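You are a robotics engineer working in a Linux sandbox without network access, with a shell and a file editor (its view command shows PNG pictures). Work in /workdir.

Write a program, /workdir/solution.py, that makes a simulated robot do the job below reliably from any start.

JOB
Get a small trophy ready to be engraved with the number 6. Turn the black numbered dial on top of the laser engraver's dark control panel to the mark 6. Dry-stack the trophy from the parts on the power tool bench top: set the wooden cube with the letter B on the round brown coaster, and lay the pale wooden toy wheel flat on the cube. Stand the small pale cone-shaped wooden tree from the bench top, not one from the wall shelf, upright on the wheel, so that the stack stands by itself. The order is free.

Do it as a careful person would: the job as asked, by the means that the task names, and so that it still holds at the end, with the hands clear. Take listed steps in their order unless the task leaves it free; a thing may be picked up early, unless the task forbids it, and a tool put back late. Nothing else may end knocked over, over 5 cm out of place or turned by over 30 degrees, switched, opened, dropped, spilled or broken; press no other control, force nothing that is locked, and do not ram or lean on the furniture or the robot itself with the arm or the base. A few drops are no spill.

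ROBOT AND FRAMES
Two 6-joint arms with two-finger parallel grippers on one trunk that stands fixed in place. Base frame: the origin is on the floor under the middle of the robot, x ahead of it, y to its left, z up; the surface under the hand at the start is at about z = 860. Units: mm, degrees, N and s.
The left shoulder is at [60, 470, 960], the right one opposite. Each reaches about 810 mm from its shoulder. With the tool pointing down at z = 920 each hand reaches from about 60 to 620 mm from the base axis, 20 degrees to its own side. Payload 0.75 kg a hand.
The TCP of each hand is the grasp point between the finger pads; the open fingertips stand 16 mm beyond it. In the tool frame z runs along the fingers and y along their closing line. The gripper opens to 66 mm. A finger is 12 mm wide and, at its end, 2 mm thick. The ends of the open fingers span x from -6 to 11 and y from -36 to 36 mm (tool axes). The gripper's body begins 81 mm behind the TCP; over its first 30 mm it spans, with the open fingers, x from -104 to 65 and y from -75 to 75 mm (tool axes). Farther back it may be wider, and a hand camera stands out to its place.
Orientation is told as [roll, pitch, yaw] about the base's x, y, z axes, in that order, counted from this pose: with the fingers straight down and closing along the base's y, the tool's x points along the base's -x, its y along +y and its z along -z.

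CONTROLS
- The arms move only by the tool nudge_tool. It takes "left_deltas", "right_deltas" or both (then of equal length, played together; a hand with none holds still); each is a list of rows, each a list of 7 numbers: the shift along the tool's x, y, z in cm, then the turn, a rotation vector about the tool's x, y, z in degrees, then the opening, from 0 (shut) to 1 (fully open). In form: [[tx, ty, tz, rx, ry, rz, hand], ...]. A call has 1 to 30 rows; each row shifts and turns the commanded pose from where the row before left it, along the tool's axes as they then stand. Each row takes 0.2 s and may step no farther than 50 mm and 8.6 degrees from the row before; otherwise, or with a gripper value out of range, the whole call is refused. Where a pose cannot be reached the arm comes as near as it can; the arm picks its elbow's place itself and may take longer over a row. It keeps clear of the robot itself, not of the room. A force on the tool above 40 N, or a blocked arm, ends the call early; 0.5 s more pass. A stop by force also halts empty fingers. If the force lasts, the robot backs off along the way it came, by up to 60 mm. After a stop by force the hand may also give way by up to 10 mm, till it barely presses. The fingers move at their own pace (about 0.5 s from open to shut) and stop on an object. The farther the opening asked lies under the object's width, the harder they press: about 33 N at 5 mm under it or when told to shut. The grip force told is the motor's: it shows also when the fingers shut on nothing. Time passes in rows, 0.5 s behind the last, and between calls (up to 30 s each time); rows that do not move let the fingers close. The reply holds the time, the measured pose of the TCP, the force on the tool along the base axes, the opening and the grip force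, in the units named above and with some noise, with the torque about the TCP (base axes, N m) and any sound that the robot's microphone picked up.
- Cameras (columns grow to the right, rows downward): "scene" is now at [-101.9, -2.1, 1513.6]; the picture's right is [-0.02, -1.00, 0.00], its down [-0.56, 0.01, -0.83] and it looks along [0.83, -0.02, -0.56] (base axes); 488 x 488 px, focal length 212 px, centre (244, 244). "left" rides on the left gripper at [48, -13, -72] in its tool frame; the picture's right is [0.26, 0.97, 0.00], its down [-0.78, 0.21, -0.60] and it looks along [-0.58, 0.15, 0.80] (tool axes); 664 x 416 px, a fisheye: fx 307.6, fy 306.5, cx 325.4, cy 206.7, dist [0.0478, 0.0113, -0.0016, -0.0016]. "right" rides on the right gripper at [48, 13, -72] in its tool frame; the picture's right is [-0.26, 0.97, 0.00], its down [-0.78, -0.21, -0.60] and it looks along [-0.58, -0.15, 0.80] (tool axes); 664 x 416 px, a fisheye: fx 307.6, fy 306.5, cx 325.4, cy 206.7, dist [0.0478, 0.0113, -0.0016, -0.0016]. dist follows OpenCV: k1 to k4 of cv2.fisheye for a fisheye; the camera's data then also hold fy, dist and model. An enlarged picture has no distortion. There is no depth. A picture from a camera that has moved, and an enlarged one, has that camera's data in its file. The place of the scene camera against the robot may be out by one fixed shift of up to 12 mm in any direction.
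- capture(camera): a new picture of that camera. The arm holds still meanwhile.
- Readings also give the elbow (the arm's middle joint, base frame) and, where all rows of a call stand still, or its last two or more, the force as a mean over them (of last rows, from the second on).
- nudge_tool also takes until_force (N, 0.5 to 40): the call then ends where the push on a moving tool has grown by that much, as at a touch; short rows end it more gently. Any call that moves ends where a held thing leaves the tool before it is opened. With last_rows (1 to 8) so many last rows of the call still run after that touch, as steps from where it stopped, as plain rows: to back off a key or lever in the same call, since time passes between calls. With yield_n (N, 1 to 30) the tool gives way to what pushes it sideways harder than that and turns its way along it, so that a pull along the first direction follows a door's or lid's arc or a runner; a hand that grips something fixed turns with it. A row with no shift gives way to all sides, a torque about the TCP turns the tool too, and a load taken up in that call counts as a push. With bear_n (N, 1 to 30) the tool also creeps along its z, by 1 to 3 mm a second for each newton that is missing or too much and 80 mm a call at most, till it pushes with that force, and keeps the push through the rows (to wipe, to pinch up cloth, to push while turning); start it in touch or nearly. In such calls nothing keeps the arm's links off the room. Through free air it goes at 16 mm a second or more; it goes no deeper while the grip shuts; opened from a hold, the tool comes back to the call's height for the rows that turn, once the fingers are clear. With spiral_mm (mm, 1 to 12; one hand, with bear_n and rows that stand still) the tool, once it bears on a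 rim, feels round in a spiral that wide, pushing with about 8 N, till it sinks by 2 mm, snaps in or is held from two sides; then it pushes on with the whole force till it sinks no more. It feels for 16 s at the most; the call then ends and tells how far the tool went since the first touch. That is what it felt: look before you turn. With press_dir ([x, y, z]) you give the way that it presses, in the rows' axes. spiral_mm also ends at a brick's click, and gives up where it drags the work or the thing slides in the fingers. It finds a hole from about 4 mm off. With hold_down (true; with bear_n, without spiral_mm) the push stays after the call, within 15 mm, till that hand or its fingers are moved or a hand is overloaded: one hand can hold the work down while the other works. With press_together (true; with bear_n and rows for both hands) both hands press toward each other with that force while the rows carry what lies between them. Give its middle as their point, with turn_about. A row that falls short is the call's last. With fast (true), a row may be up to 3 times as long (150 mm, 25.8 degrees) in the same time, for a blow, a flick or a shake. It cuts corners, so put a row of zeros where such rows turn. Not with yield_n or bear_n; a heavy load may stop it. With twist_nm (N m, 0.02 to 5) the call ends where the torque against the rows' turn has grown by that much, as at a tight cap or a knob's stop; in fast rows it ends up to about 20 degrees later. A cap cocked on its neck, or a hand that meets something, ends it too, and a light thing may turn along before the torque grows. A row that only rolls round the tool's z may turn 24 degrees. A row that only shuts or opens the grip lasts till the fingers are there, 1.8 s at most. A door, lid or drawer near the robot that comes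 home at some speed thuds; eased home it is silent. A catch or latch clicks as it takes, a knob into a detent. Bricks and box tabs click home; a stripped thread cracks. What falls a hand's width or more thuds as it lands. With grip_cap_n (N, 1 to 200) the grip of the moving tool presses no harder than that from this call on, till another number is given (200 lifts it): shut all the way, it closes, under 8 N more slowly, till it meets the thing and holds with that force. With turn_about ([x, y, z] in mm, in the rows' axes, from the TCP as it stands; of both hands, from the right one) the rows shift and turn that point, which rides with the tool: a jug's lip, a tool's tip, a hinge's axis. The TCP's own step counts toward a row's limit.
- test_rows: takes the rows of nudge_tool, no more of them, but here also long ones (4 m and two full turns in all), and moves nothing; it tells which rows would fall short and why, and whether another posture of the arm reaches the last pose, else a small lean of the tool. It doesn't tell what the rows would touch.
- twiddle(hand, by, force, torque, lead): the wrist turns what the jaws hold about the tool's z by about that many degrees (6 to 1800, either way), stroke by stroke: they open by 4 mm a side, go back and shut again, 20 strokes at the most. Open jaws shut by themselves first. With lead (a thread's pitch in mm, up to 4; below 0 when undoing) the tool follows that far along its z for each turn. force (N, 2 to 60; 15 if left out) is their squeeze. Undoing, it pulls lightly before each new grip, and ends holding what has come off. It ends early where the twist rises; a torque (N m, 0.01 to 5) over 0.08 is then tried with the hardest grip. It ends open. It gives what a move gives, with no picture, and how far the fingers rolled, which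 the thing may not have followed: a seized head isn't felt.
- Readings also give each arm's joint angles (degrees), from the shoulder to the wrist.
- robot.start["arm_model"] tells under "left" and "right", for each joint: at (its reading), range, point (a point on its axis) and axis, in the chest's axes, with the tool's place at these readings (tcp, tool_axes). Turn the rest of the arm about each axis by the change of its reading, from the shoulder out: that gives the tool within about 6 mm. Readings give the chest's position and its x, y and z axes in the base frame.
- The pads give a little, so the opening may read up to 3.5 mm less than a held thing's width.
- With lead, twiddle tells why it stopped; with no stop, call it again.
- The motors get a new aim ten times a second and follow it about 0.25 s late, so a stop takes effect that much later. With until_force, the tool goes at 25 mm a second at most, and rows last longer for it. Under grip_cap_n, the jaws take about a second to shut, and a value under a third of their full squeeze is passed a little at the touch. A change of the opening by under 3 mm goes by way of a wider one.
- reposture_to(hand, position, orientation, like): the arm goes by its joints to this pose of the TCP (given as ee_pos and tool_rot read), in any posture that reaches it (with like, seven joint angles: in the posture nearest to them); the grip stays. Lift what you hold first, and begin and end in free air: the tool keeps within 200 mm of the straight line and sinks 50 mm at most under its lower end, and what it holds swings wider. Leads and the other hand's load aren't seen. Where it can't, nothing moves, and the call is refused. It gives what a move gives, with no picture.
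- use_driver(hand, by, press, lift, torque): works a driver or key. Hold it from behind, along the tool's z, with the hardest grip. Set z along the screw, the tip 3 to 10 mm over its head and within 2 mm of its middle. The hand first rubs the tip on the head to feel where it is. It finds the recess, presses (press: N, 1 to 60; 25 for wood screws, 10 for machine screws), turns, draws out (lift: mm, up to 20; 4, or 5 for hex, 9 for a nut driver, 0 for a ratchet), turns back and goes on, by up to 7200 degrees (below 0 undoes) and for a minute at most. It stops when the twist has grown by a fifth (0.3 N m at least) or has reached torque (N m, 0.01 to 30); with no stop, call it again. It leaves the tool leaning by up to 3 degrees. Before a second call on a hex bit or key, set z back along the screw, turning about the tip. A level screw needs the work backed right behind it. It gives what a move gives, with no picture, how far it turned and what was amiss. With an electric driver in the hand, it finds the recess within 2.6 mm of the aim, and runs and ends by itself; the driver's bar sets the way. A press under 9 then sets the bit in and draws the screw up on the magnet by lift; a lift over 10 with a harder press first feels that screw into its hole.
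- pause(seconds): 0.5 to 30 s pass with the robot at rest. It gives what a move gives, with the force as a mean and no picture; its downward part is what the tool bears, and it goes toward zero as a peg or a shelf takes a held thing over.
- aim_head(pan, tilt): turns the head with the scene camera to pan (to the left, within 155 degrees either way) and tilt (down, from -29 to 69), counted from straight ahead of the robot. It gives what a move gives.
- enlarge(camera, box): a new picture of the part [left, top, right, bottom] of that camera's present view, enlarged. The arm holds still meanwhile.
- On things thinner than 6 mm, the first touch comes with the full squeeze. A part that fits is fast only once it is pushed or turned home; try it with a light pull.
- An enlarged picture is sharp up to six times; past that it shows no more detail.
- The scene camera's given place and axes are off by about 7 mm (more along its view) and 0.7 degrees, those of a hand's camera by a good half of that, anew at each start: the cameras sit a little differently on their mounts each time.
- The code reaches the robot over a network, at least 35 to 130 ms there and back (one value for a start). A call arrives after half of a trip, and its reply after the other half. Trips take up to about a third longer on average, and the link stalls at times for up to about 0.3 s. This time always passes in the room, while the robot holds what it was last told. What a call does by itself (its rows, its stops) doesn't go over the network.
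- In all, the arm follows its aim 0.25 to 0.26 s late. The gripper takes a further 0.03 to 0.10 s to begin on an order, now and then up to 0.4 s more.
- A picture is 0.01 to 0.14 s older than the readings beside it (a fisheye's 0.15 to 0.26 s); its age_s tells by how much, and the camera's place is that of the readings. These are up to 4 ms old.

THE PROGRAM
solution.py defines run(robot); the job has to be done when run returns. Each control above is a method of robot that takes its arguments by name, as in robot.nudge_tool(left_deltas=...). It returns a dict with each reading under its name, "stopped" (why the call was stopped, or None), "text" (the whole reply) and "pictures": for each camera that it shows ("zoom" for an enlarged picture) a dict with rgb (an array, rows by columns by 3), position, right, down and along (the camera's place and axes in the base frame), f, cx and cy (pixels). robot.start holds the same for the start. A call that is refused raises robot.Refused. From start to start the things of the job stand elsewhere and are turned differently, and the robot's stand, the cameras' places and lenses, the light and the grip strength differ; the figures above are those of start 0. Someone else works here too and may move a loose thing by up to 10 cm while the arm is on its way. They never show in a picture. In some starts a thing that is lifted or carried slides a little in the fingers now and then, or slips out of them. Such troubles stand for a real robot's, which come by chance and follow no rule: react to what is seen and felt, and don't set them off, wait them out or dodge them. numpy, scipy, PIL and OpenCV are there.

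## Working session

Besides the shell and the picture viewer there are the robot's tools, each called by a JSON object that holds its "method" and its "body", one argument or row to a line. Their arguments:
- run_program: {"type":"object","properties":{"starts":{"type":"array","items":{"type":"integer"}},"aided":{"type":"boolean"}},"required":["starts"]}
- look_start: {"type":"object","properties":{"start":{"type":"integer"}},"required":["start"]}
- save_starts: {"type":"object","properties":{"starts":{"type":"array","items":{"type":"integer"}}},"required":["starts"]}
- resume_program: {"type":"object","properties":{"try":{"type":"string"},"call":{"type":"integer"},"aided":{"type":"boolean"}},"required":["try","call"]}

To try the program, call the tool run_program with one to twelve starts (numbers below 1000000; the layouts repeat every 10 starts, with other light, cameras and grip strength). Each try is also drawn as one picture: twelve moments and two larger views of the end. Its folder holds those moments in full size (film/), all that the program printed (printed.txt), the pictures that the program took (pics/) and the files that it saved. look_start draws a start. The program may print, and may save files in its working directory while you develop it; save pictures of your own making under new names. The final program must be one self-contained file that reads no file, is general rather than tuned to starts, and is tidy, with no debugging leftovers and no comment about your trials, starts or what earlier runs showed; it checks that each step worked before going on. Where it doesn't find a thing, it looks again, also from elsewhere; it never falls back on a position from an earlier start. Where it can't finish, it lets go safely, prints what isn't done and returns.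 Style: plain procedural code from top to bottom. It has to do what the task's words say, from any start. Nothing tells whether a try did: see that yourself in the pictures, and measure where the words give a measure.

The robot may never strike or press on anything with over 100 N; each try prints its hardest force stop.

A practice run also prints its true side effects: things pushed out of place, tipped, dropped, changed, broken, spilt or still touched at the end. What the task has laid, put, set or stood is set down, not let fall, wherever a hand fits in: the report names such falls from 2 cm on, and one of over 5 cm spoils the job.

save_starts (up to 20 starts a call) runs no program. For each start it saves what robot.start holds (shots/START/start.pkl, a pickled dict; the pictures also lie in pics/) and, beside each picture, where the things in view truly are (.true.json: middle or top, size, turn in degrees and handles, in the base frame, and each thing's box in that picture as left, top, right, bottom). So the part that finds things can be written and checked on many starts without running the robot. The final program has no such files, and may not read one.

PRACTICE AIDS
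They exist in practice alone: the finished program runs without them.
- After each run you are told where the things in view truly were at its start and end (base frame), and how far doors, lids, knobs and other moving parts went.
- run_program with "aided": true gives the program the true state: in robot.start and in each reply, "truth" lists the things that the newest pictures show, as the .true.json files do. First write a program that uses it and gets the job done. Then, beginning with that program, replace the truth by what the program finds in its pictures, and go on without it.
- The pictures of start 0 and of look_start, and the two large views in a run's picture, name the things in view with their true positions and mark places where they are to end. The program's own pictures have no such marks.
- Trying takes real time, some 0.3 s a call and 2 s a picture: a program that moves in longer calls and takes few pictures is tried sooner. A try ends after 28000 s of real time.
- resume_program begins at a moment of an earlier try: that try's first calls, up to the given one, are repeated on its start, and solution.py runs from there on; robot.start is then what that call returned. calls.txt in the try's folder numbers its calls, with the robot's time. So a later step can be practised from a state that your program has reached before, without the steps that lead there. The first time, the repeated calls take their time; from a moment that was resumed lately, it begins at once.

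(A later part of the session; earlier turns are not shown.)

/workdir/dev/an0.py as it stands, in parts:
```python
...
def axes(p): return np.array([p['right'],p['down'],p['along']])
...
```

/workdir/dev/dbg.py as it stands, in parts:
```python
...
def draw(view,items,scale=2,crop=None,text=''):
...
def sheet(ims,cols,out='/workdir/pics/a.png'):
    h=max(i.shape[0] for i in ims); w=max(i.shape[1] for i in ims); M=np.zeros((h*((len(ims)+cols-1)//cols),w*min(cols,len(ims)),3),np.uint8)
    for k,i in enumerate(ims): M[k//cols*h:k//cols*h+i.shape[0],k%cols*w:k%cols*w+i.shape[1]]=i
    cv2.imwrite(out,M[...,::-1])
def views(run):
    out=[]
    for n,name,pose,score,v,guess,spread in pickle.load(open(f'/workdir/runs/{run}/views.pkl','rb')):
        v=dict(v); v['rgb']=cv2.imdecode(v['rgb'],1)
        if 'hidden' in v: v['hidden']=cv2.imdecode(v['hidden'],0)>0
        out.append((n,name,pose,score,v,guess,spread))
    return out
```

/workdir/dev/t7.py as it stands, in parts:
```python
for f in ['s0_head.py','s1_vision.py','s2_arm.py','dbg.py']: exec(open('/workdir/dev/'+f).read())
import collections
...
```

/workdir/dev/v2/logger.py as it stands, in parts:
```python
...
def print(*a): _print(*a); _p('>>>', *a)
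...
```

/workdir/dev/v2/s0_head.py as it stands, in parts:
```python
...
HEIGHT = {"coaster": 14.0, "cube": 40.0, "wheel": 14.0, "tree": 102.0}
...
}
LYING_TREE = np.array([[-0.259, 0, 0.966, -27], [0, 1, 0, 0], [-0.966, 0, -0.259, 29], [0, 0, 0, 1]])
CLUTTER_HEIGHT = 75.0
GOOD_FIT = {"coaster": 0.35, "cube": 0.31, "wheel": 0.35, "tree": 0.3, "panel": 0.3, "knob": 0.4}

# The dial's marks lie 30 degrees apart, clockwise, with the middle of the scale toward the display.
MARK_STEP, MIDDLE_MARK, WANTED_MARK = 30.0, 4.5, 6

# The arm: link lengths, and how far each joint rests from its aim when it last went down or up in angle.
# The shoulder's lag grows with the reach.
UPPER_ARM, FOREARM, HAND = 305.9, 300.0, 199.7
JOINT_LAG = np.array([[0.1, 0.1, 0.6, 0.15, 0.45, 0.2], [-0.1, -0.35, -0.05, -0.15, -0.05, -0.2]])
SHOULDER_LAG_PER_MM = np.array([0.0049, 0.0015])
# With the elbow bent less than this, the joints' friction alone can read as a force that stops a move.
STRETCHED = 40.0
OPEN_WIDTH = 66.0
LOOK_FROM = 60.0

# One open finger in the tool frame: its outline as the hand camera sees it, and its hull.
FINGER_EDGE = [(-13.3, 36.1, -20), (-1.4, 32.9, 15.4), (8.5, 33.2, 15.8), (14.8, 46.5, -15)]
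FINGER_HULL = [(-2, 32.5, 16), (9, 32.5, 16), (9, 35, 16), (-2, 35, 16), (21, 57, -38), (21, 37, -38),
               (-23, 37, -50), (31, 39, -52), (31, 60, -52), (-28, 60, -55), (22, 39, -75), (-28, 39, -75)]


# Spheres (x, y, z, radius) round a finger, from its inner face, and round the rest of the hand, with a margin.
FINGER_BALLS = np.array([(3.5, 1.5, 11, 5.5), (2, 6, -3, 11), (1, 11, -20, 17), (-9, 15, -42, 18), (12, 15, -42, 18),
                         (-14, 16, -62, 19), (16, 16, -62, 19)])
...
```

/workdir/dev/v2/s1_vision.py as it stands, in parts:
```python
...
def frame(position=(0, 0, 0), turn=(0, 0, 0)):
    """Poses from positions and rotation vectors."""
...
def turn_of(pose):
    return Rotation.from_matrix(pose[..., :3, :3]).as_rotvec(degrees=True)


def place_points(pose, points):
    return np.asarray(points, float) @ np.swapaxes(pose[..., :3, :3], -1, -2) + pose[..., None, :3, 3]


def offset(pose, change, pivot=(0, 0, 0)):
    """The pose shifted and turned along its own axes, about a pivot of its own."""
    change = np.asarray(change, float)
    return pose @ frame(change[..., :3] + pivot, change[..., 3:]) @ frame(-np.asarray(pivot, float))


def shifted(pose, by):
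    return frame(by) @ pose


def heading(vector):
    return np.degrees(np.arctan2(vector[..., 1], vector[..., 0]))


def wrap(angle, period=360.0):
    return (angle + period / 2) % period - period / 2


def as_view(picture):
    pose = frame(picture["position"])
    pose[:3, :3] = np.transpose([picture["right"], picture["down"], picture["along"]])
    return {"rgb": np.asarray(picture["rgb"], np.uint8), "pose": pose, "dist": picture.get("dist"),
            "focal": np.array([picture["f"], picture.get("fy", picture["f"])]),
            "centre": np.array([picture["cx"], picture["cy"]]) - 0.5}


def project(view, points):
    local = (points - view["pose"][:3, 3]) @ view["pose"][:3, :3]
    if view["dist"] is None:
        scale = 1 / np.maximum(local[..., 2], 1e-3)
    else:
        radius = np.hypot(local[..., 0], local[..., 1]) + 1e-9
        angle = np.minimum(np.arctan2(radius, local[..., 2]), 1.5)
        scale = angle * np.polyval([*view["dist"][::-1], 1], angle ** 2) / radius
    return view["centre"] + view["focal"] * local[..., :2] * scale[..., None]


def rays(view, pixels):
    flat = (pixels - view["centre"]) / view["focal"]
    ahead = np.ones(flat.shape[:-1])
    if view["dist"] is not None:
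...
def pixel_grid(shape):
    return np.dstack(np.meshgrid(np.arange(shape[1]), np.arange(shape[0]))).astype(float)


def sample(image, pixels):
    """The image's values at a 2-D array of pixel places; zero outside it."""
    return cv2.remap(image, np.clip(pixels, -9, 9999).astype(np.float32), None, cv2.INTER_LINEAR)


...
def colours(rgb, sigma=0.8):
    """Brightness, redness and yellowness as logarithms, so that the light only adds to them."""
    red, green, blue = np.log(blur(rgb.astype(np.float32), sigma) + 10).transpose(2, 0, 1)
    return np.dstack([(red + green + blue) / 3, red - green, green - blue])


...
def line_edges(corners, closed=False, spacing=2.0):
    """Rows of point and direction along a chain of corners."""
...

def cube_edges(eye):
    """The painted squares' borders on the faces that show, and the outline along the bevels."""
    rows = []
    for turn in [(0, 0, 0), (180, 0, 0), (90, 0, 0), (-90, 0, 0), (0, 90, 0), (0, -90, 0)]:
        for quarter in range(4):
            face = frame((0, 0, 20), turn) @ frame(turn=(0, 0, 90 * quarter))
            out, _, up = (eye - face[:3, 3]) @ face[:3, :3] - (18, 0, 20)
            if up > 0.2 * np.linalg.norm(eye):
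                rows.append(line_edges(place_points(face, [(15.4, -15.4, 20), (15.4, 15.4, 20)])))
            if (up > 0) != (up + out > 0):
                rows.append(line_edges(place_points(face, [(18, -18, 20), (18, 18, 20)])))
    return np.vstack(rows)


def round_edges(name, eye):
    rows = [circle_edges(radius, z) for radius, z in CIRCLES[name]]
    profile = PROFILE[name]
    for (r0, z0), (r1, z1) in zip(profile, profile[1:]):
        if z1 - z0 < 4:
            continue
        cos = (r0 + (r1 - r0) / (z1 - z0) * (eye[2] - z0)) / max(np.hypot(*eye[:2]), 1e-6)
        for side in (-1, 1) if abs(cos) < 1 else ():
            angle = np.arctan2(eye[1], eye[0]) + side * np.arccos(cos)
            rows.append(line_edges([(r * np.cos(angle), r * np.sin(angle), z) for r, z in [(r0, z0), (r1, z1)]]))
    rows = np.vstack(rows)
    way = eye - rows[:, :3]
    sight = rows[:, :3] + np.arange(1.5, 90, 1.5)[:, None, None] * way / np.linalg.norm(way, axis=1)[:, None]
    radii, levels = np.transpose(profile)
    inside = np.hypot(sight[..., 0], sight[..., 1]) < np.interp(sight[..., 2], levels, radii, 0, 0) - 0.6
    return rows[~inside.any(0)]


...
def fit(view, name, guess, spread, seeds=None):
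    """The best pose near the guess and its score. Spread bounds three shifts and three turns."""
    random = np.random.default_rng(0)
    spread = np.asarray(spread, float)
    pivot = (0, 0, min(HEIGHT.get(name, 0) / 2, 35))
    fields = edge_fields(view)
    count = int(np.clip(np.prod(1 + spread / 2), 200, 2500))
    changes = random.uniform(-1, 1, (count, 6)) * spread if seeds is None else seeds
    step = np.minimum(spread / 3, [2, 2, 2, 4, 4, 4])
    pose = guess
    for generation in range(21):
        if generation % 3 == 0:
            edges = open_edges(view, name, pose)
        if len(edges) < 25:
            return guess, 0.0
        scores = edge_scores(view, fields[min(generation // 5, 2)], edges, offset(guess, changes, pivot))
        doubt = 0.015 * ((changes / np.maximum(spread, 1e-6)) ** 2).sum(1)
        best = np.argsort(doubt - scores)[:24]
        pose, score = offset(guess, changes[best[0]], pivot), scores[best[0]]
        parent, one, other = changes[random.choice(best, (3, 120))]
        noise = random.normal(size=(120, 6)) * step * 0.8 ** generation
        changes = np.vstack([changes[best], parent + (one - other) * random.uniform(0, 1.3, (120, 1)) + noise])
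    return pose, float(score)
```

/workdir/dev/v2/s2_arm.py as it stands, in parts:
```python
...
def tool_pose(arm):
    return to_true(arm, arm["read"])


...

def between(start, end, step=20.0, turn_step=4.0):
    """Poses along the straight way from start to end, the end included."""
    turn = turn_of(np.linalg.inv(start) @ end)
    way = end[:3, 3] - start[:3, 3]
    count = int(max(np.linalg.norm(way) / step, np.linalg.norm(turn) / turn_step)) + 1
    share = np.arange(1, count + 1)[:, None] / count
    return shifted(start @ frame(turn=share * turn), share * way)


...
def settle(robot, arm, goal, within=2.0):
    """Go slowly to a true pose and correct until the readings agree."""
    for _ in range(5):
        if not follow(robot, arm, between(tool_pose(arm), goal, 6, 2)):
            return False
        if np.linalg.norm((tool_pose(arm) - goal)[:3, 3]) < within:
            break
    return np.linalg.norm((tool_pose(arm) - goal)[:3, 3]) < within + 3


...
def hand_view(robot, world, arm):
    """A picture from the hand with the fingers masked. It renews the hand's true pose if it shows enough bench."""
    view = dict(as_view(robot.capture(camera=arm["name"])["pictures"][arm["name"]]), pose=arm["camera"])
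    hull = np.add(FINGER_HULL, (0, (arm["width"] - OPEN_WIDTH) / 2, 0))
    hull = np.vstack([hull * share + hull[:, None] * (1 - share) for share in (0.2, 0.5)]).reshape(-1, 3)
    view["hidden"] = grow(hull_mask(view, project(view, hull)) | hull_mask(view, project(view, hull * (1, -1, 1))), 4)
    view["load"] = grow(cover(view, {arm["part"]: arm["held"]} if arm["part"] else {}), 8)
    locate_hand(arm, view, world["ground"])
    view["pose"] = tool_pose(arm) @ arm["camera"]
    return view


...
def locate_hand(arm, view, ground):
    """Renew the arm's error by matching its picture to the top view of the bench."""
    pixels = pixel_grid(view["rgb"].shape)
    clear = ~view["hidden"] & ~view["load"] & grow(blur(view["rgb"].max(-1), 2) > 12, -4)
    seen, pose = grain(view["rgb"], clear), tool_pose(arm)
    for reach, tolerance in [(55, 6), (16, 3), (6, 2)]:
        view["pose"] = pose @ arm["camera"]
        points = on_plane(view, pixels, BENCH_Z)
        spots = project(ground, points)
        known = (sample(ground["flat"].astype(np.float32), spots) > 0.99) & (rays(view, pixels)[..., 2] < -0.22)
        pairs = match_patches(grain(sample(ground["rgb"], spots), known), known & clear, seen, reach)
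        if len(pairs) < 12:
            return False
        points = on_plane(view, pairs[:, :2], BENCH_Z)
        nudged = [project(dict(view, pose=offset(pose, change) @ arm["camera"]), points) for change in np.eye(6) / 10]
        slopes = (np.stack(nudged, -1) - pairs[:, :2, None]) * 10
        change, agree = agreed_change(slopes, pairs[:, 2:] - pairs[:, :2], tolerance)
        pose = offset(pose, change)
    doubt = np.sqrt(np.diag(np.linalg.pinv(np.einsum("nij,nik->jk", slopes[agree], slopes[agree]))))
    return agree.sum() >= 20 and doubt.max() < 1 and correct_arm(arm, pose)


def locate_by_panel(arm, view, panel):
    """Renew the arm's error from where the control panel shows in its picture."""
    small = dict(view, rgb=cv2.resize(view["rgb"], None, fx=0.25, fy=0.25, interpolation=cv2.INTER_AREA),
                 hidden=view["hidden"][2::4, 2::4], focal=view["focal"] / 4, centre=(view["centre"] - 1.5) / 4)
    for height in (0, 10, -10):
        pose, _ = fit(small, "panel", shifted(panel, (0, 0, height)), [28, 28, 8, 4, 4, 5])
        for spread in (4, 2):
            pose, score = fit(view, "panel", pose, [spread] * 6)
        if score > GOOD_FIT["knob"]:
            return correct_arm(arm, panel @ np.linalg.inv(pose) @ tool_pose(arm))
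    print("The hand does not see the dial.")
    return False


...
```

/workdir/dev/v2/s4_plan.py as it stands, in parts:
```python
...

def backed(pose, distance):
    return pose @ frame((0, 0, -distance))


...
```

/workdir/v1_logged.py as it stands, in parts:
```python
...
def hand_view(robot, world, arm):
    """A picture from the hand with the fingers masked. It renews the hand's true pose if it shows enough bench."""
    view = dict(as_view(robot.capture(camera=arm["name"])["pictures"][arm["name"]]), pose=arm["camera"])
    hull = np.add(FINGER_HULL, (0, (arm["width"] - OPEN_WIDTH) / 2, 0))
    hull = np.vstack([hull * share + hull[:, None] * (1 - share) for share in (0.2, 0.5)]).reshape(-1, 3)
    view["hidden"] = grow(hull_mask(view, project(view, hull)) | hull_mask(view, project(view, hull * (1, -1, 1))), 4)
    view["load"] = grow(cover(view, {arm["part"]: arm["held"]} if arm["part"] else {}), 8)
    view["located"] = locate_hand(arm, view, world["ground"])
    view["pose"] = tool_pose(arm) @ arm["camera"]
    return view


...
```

```bash
cd /workdir/dev && rm old_s3.py && python3 - <<'EOF'
import re
def sub(path, old, new):
    s = open(path).read(); assert s.count(old) == 1, (path, old, s.count(old)); open(path, 'w').write(s.replace(old, new))

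# ---- constants
sub('s0_head.py', '''LYING_TREE = np.array([[-0.259, 0, 0.966, -27], [0, 1, 0, 0], [-0.966, 0, -0.259, 29], [0, 0, 0, 1]])
CLUTTER_HEIGHT = 75.0
GOOD_FIT = {"coaster": 0.35, "cube": 0.31, "wheel": 0.35, "tree": 0.3, "panel": 0.3, "knob": 0.4}
''', '''CLUTTER_HEIGHT = 75.0
GOOD_FIT = {"coaster": 0.35, "cube": 0.33, "wheel": 0.35, "tree": 0.3, "panel": 0.3, "knob": 0.4}
OFF_CENTRE = 11.0

# The tilts at which a part may be found, most likely first: it may have fallen over or lean on the stack.
REST_TILTS = {"cube": [0, 90, 25, 45], "wheel": [0, 20, 90, 45, 70], "tree": [0, 104, 85, 20]}

# The cube's letter in cells of 2 mm. It is painted on the top, and upright on the side that its foot points to.
LETTER = np.array([[cell == "#" for cell in row] for row in [
    ".............",
    ".#########...",
    ".##########..",
    ".###....###..",
    ".###....###..",
    ".##########..",
    ".#########...",
    ".###....###..",
    ".###.....###.",
    ".###.....###.",
    ".###########.",
    ".##########..",
    "............."]])
CUBE_FACES = [(0, 0, 0), (90, 0, 0), (180, 0, 0), (-90, 0, 0), (0, 90, 0), (0, -90, 0)]
''')
sub('s0_head.py', '''LOOK_FROM = 60.0
''', '''LOOK_FROM = 60.0
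HOVER = 20.0
BLOCKED = 1000.0
''')
sub('s0_head.py', '''(22, 39, -75), (-28, 39, -75)]


''', '''(22, 39, -75), (-28, 39, -75)]

''')

# ---- vision
sub('s1_vision.py', '''def offset(pose, change, pivot=(0, 0, 0)):
    """The pose shifted and turned along its own axes, about a pivot of its own."""
    change = np.asarray(change, float)
    return pose @ frame(change[..., :3] + pivot, change[..., 3:]) @ frame(-np.asarray(pivot, float))


def shifted(pose, by):
    return frame(by) @ pose

''', '''def shifted(pose, by):
    return frame(by) @ pose


def lifted(pose, height):
    return shifted(pose, (0, 0, height))


def backed(pose, distance):
    return pose @ frame((0, 0, -distance))


def offset(pose, change, pivot):
    """The pose shifted, and turned about a pivot, by six numbers along the base's axes."""
    return frame(change[..., :3] + pivot, change[..., 3:]) @ shifted(pose, -pivot)


def turned(pose, pivot, angles):
    """The pose turned about the upright line through a pivot."""
    return offset(pose, np.multiply.outer(angles, np.eye(6)[5]), pivot)


def middle_of(name, pose):
    return pose[:3, 3] + pose[:3, 2] * min(HEIGHT.get(name, 0) / 2, 35)


def is_upright(pose):
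    return pose[2, 2] > 0.99


def distance(one, other):
    return np.linalg.norm((one - other)[..., :3, 3], axis=-1)

''')
s = open('s1_vision.py').read()
a, b = s.index('def cube_edges(eye):'), s.index('def round_edges(name, eye):')
s = s[:a] + '''def cube_turns():
    """The 24 turns that leave the cube's outline as it is, four for each face that they bring to the top."""
    return np.array([frame((0, 0, 20), turn) @ frame((0, 0, -20), (0, 0, quarter))
                     for turn in CUBE_FACES for quarter in range(0, 360, 90)])


def cube_edges(eye):
    """The borders of the faces that show, or of their paint, and the outline along the bevels."""
    rows = []
    for index, face in enumerate(cube_turns()):
        out, _, up = np.linalg.solve(face, [*eye, 1])[:3] - (18, 0, 40)
        outline, painted = (up > 0) != (up + out > 0), index < 8
        if painted and up > 0.2 * np.linalg.norm(eye):
            rows.append(line_edges(place_points(face, [(15.4, -15.4, 40), (15.4, 15.4, 40)])))
        if outline or up > 0 and not painted:
            rows.append(line_edges(place_points(face, [(18, -18, 40), (18, 18, 40)]), spacing=2 if outline else 4))
    return np.vstack(rows)


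''' + s[b:]
s = s.replace('''    pivot = (0, 0, min(HEIGHT.get(name, 0) / 2, 35))
''', '''    pivot = middle_of(name, guess)
''')
s += '''

def cube_attitude(view, pose):
    """Of the cube's poses with this outline, the one whose two letters agree best with the picture."""
    options = pose @ cube_turns()
    faces = options[:, None] @ cube_turns()[[0, 4]]
    cells = np.pad((pixel_grid(LETTER.shape).reshape(-1, 2) - 6) * (2, -2), ((0, 0), (0, 1)), constant_values=40)
    points = place_points(faces.reshape(-1, 4, 4), cells)
    _, red, yellow = np.moveaxis(sample(colours(view["rgb"]), project(view, points)), -1, 0)
    warmth = red + yellow
    pattern, letter = warmth - warmth.mean(1, keepdims=True), LETTER.ravel() - LETTER.mean()
    likeness = pattern @ letter / (np.linalg.norm(pattern, axis=1) + 1) / np.linalg.norm(letter)
    sight = view["pose"][:3, 3] - points.mean(1)
    facing = (faces.reshape(-1, 4, 4)[:, :3, 2] * sight).sum(1) / np.linalg.norm(sight, axis=1)
    evidence = (2 * likeness + (warmth < -0.4).mean(1) - 1) * (facing * 4 - 0.5).clip(0, 1)
    return options[np.argmax(evidence.reshape(-1, 2).sum(1) + 0.25 * options[:, 2, 2])]
'''
open('s1_vision.py', 'w').write(s)

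# ---- arms
sub('s2_arm.py', '''        nudged = [project(dict(view, pose=offset(pose, change) @ arm["camera"]), points) for change in np.eye(6) / 10]
''', '''        cameras = offset(pose, np.eye(6) / 10, pose[:3, 3]) @ arm["camera"]
        nudged = [project(dict(view, pose=camera), points) for camera in cameras]
''')
sub('s2_arm.py', '''        pose = offset(pose, change)
''', '''        pose = offset(pose, change, pose[:3, 3])
''')
sub('s2_arm.py', '''    locate_hand(arm, view, world["ground"])
''', '''    view["located"] = locate_hand(arm, view, world["ground"])
''')
sub('s2_arm.py', '''        if np.linalg.norm((tool_pose(arm) - goal)[:3, 3]) < within:
            break
    return np.linalg.norm((tool_pose(arm) - goal)[:3, 3]) < within + 3
''', '''        if distance(tool_pose(arm), goal) < within:
            break
    return distance(tool_pose(arm), goal) < within + 3
''')
sub('s2_arm.py', '''def between(start, end, step=20.0, turn_step=4.0):
    """Poses along the straight way from start to end, the end included."""
    turn = turn_of(np.linalg.inv(start) @ end)
    way = end[:3, 3] - start[:3, 3]
    count = int(max(np.linalg.norm(way) / step, np.linalg.norm(turn) / turn_step)) + 1
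    share = np.arange(1, count + 1)[:, None] / count
    return shifted(start @ frame(turn=share * turn), share * way)
''', '''def blend(start, end, shares):
    """The poses at these shares of the straight way from start to end."""
    change = [*(end - start)[:3, 3], *turn_of(end @ np.linalg.inv(start))]
    return offset(start, np.outer(shares, change), start[:3, 3])


def between(start, end, step=20.0, turn_step=4.0):
    """Evenly spaced poses along the straight way from start to end, the end included."""
    count = int(max(distance(start, end) / step, np.linalg.norm(turn_of(np.linalg.inv(start) @ end)) / turn_step)) + 1
    return blend(start, end, np.arange(1, count + 1) / count)
''')
sub('s2_arm.py', 'fit(small, "panel", shifted(panel, (0, 0, height)),', 'fit(small, "panel", lifted(panel, height),')
EOF
sed -i 's/def backed(pose, distance):/def backed(pose, length):/; s/return pose @ frame((0, 0, -distance))/return pose @ frame((0, 0, -length))/' s1_vision.py
cat > t8.py <<'EOF'
for f in ['s0_head.py','s1_vision.py','s2_arm.py','dbg.py']: exec(open('/workdir/dev/'+f).read())
ims=[]
for r in ['011_start30','011_start32','011_start34','011_start36']+['012_start%d'%s for s in (41,43,45,47,48,49)]:
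    V=views(r); out=[]; last=None
    for n,name,pose,score,v,guess,spread in V:
        if name!='cube' or score<.2: continue
        head=v['dist'] is None
        if head and last is not None and np.linalg.norm((pose-last)[:3,3])<5: continue
        if head: last=pose
        p=cube_attitude(v,pose); p2,s2=fit(v,name,p,[3,3,0 if head else 3,0,0,4]); p3=cube_attitude(v,p2)
        out.append('%s%.2f>%.2f(%.1f)%s'%('H' if head else 'h',score,s2,np.linalg.norm(middle_of(name,p2)-middle_of(name,pose)),'' if p3[2,2]>.9 and p[2,2]>.9 else 'T%d%d'%(round(p[2,2]),round(p3[2,2]))))
        if r=='011_start36' and head or (not head and len(ims)<14 and n%3==0): ims.append(draw(v,[(name,p2)],1.5 if head else 1,200,out[-1]))
    print(r,*out)
sheet(ims,6)
EOF
python3 t8.py
```

```text
011_start30 H0.54>0.62(0.0) h0.46>0.57(0.7) h0.44>0.52(1.0) h0.39>0.48(0.2) h0.42>0.52(0.6) H0.46>0.56(0.1) h0.48>0.60(0.1)
011_start32 H0.43>0.52(0.1) h0.49>0.62(0.1) h0.41>0.60(0.2) h0.38>0.64(2.0) H0.44>0.57(0.2) h0.45>0.58(0.4) h0.40>0.52(0.2) h0.35>0.50(3.0) h0.36>0.50(2.8) H0.47>0.58(0.0) h0.48>0.58(0.1)
011_start34 H0.50>0.63(0.1) h0.45>0.62(0.3) h0.45>0.61(0.2) h0.47>0.62(0.1) h0.41>0.56(0.3) H0.38>0.61(0.3) h0.39>0.56(0.1)
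011_start36 H0.69>0.69(0.0) h0.49>0.65(0.3) h0.47>0.60(0.2) H0.70>0.69(0.0) h0.45>0.59(0.2) h0.42>0.56(0.1) H0.36>0.61(0.1)T00 h0.50>0.63(0.3) h0.48>0.61(0.2) h0.49>0.62(0.1) h0.47>0.59(0.2) H0.35>0.60(0.2)T00 h0.38>0.57(0.2)T00
012_start41 H0.50>0.62(0.1) h0.65>0.65(0.1) h0.63>0.63(0.1) h0.62>0.62(0.0) h0.73>0.73(0.1) H0.47>0.57(0.1) h0.48>0.58(0.1)
012_start43 H0.45>0.66(0.2) h0.51>0.62(0.2) h0.52>0.63(0.1) h0.29>0.34(0.4) h0.40>0.60(0.2) h0.38>0.52(0.1) H0.37>0.59(0.2) h0.39>0.61(0.3)
012_start45 H0.63>0.61(0.0) h0.63>0.63(0.0) h0.62>0.62(0.1) h0.66>0.66(0.1) h0.67>0.67(0.0) H0.48>0.58(0.1) h0.47>0.58(0.1)
012_start47 H0.66>0.64(0.0) h0.65>0.65(0.0) h0.65>0.65(0.0) h0.63>0.64(0.0) h0.71>0.71(0.0) H0.69>0.68(0.0) h0.50>0.58(0.3)
012_start48 H0.40>0.62(0.2) H0.39>0.62(0.2) h0.49>0.60(0.2) h0.48>0.59(0.2) h0.47>0.61(0.1) h0.46>0.58(0.2) H0.32>0.54(0.1) h0.38>0.58(0.1)
012_start49 H0.56>0.68(0.2) h0.48>0.65(0.1) h0.48>0.65(0.1) h0.48>0.63(0.1) h0.49>0.62(0.1) H0.33>0.56(0.2) h0.37>0.58(0.3)
```

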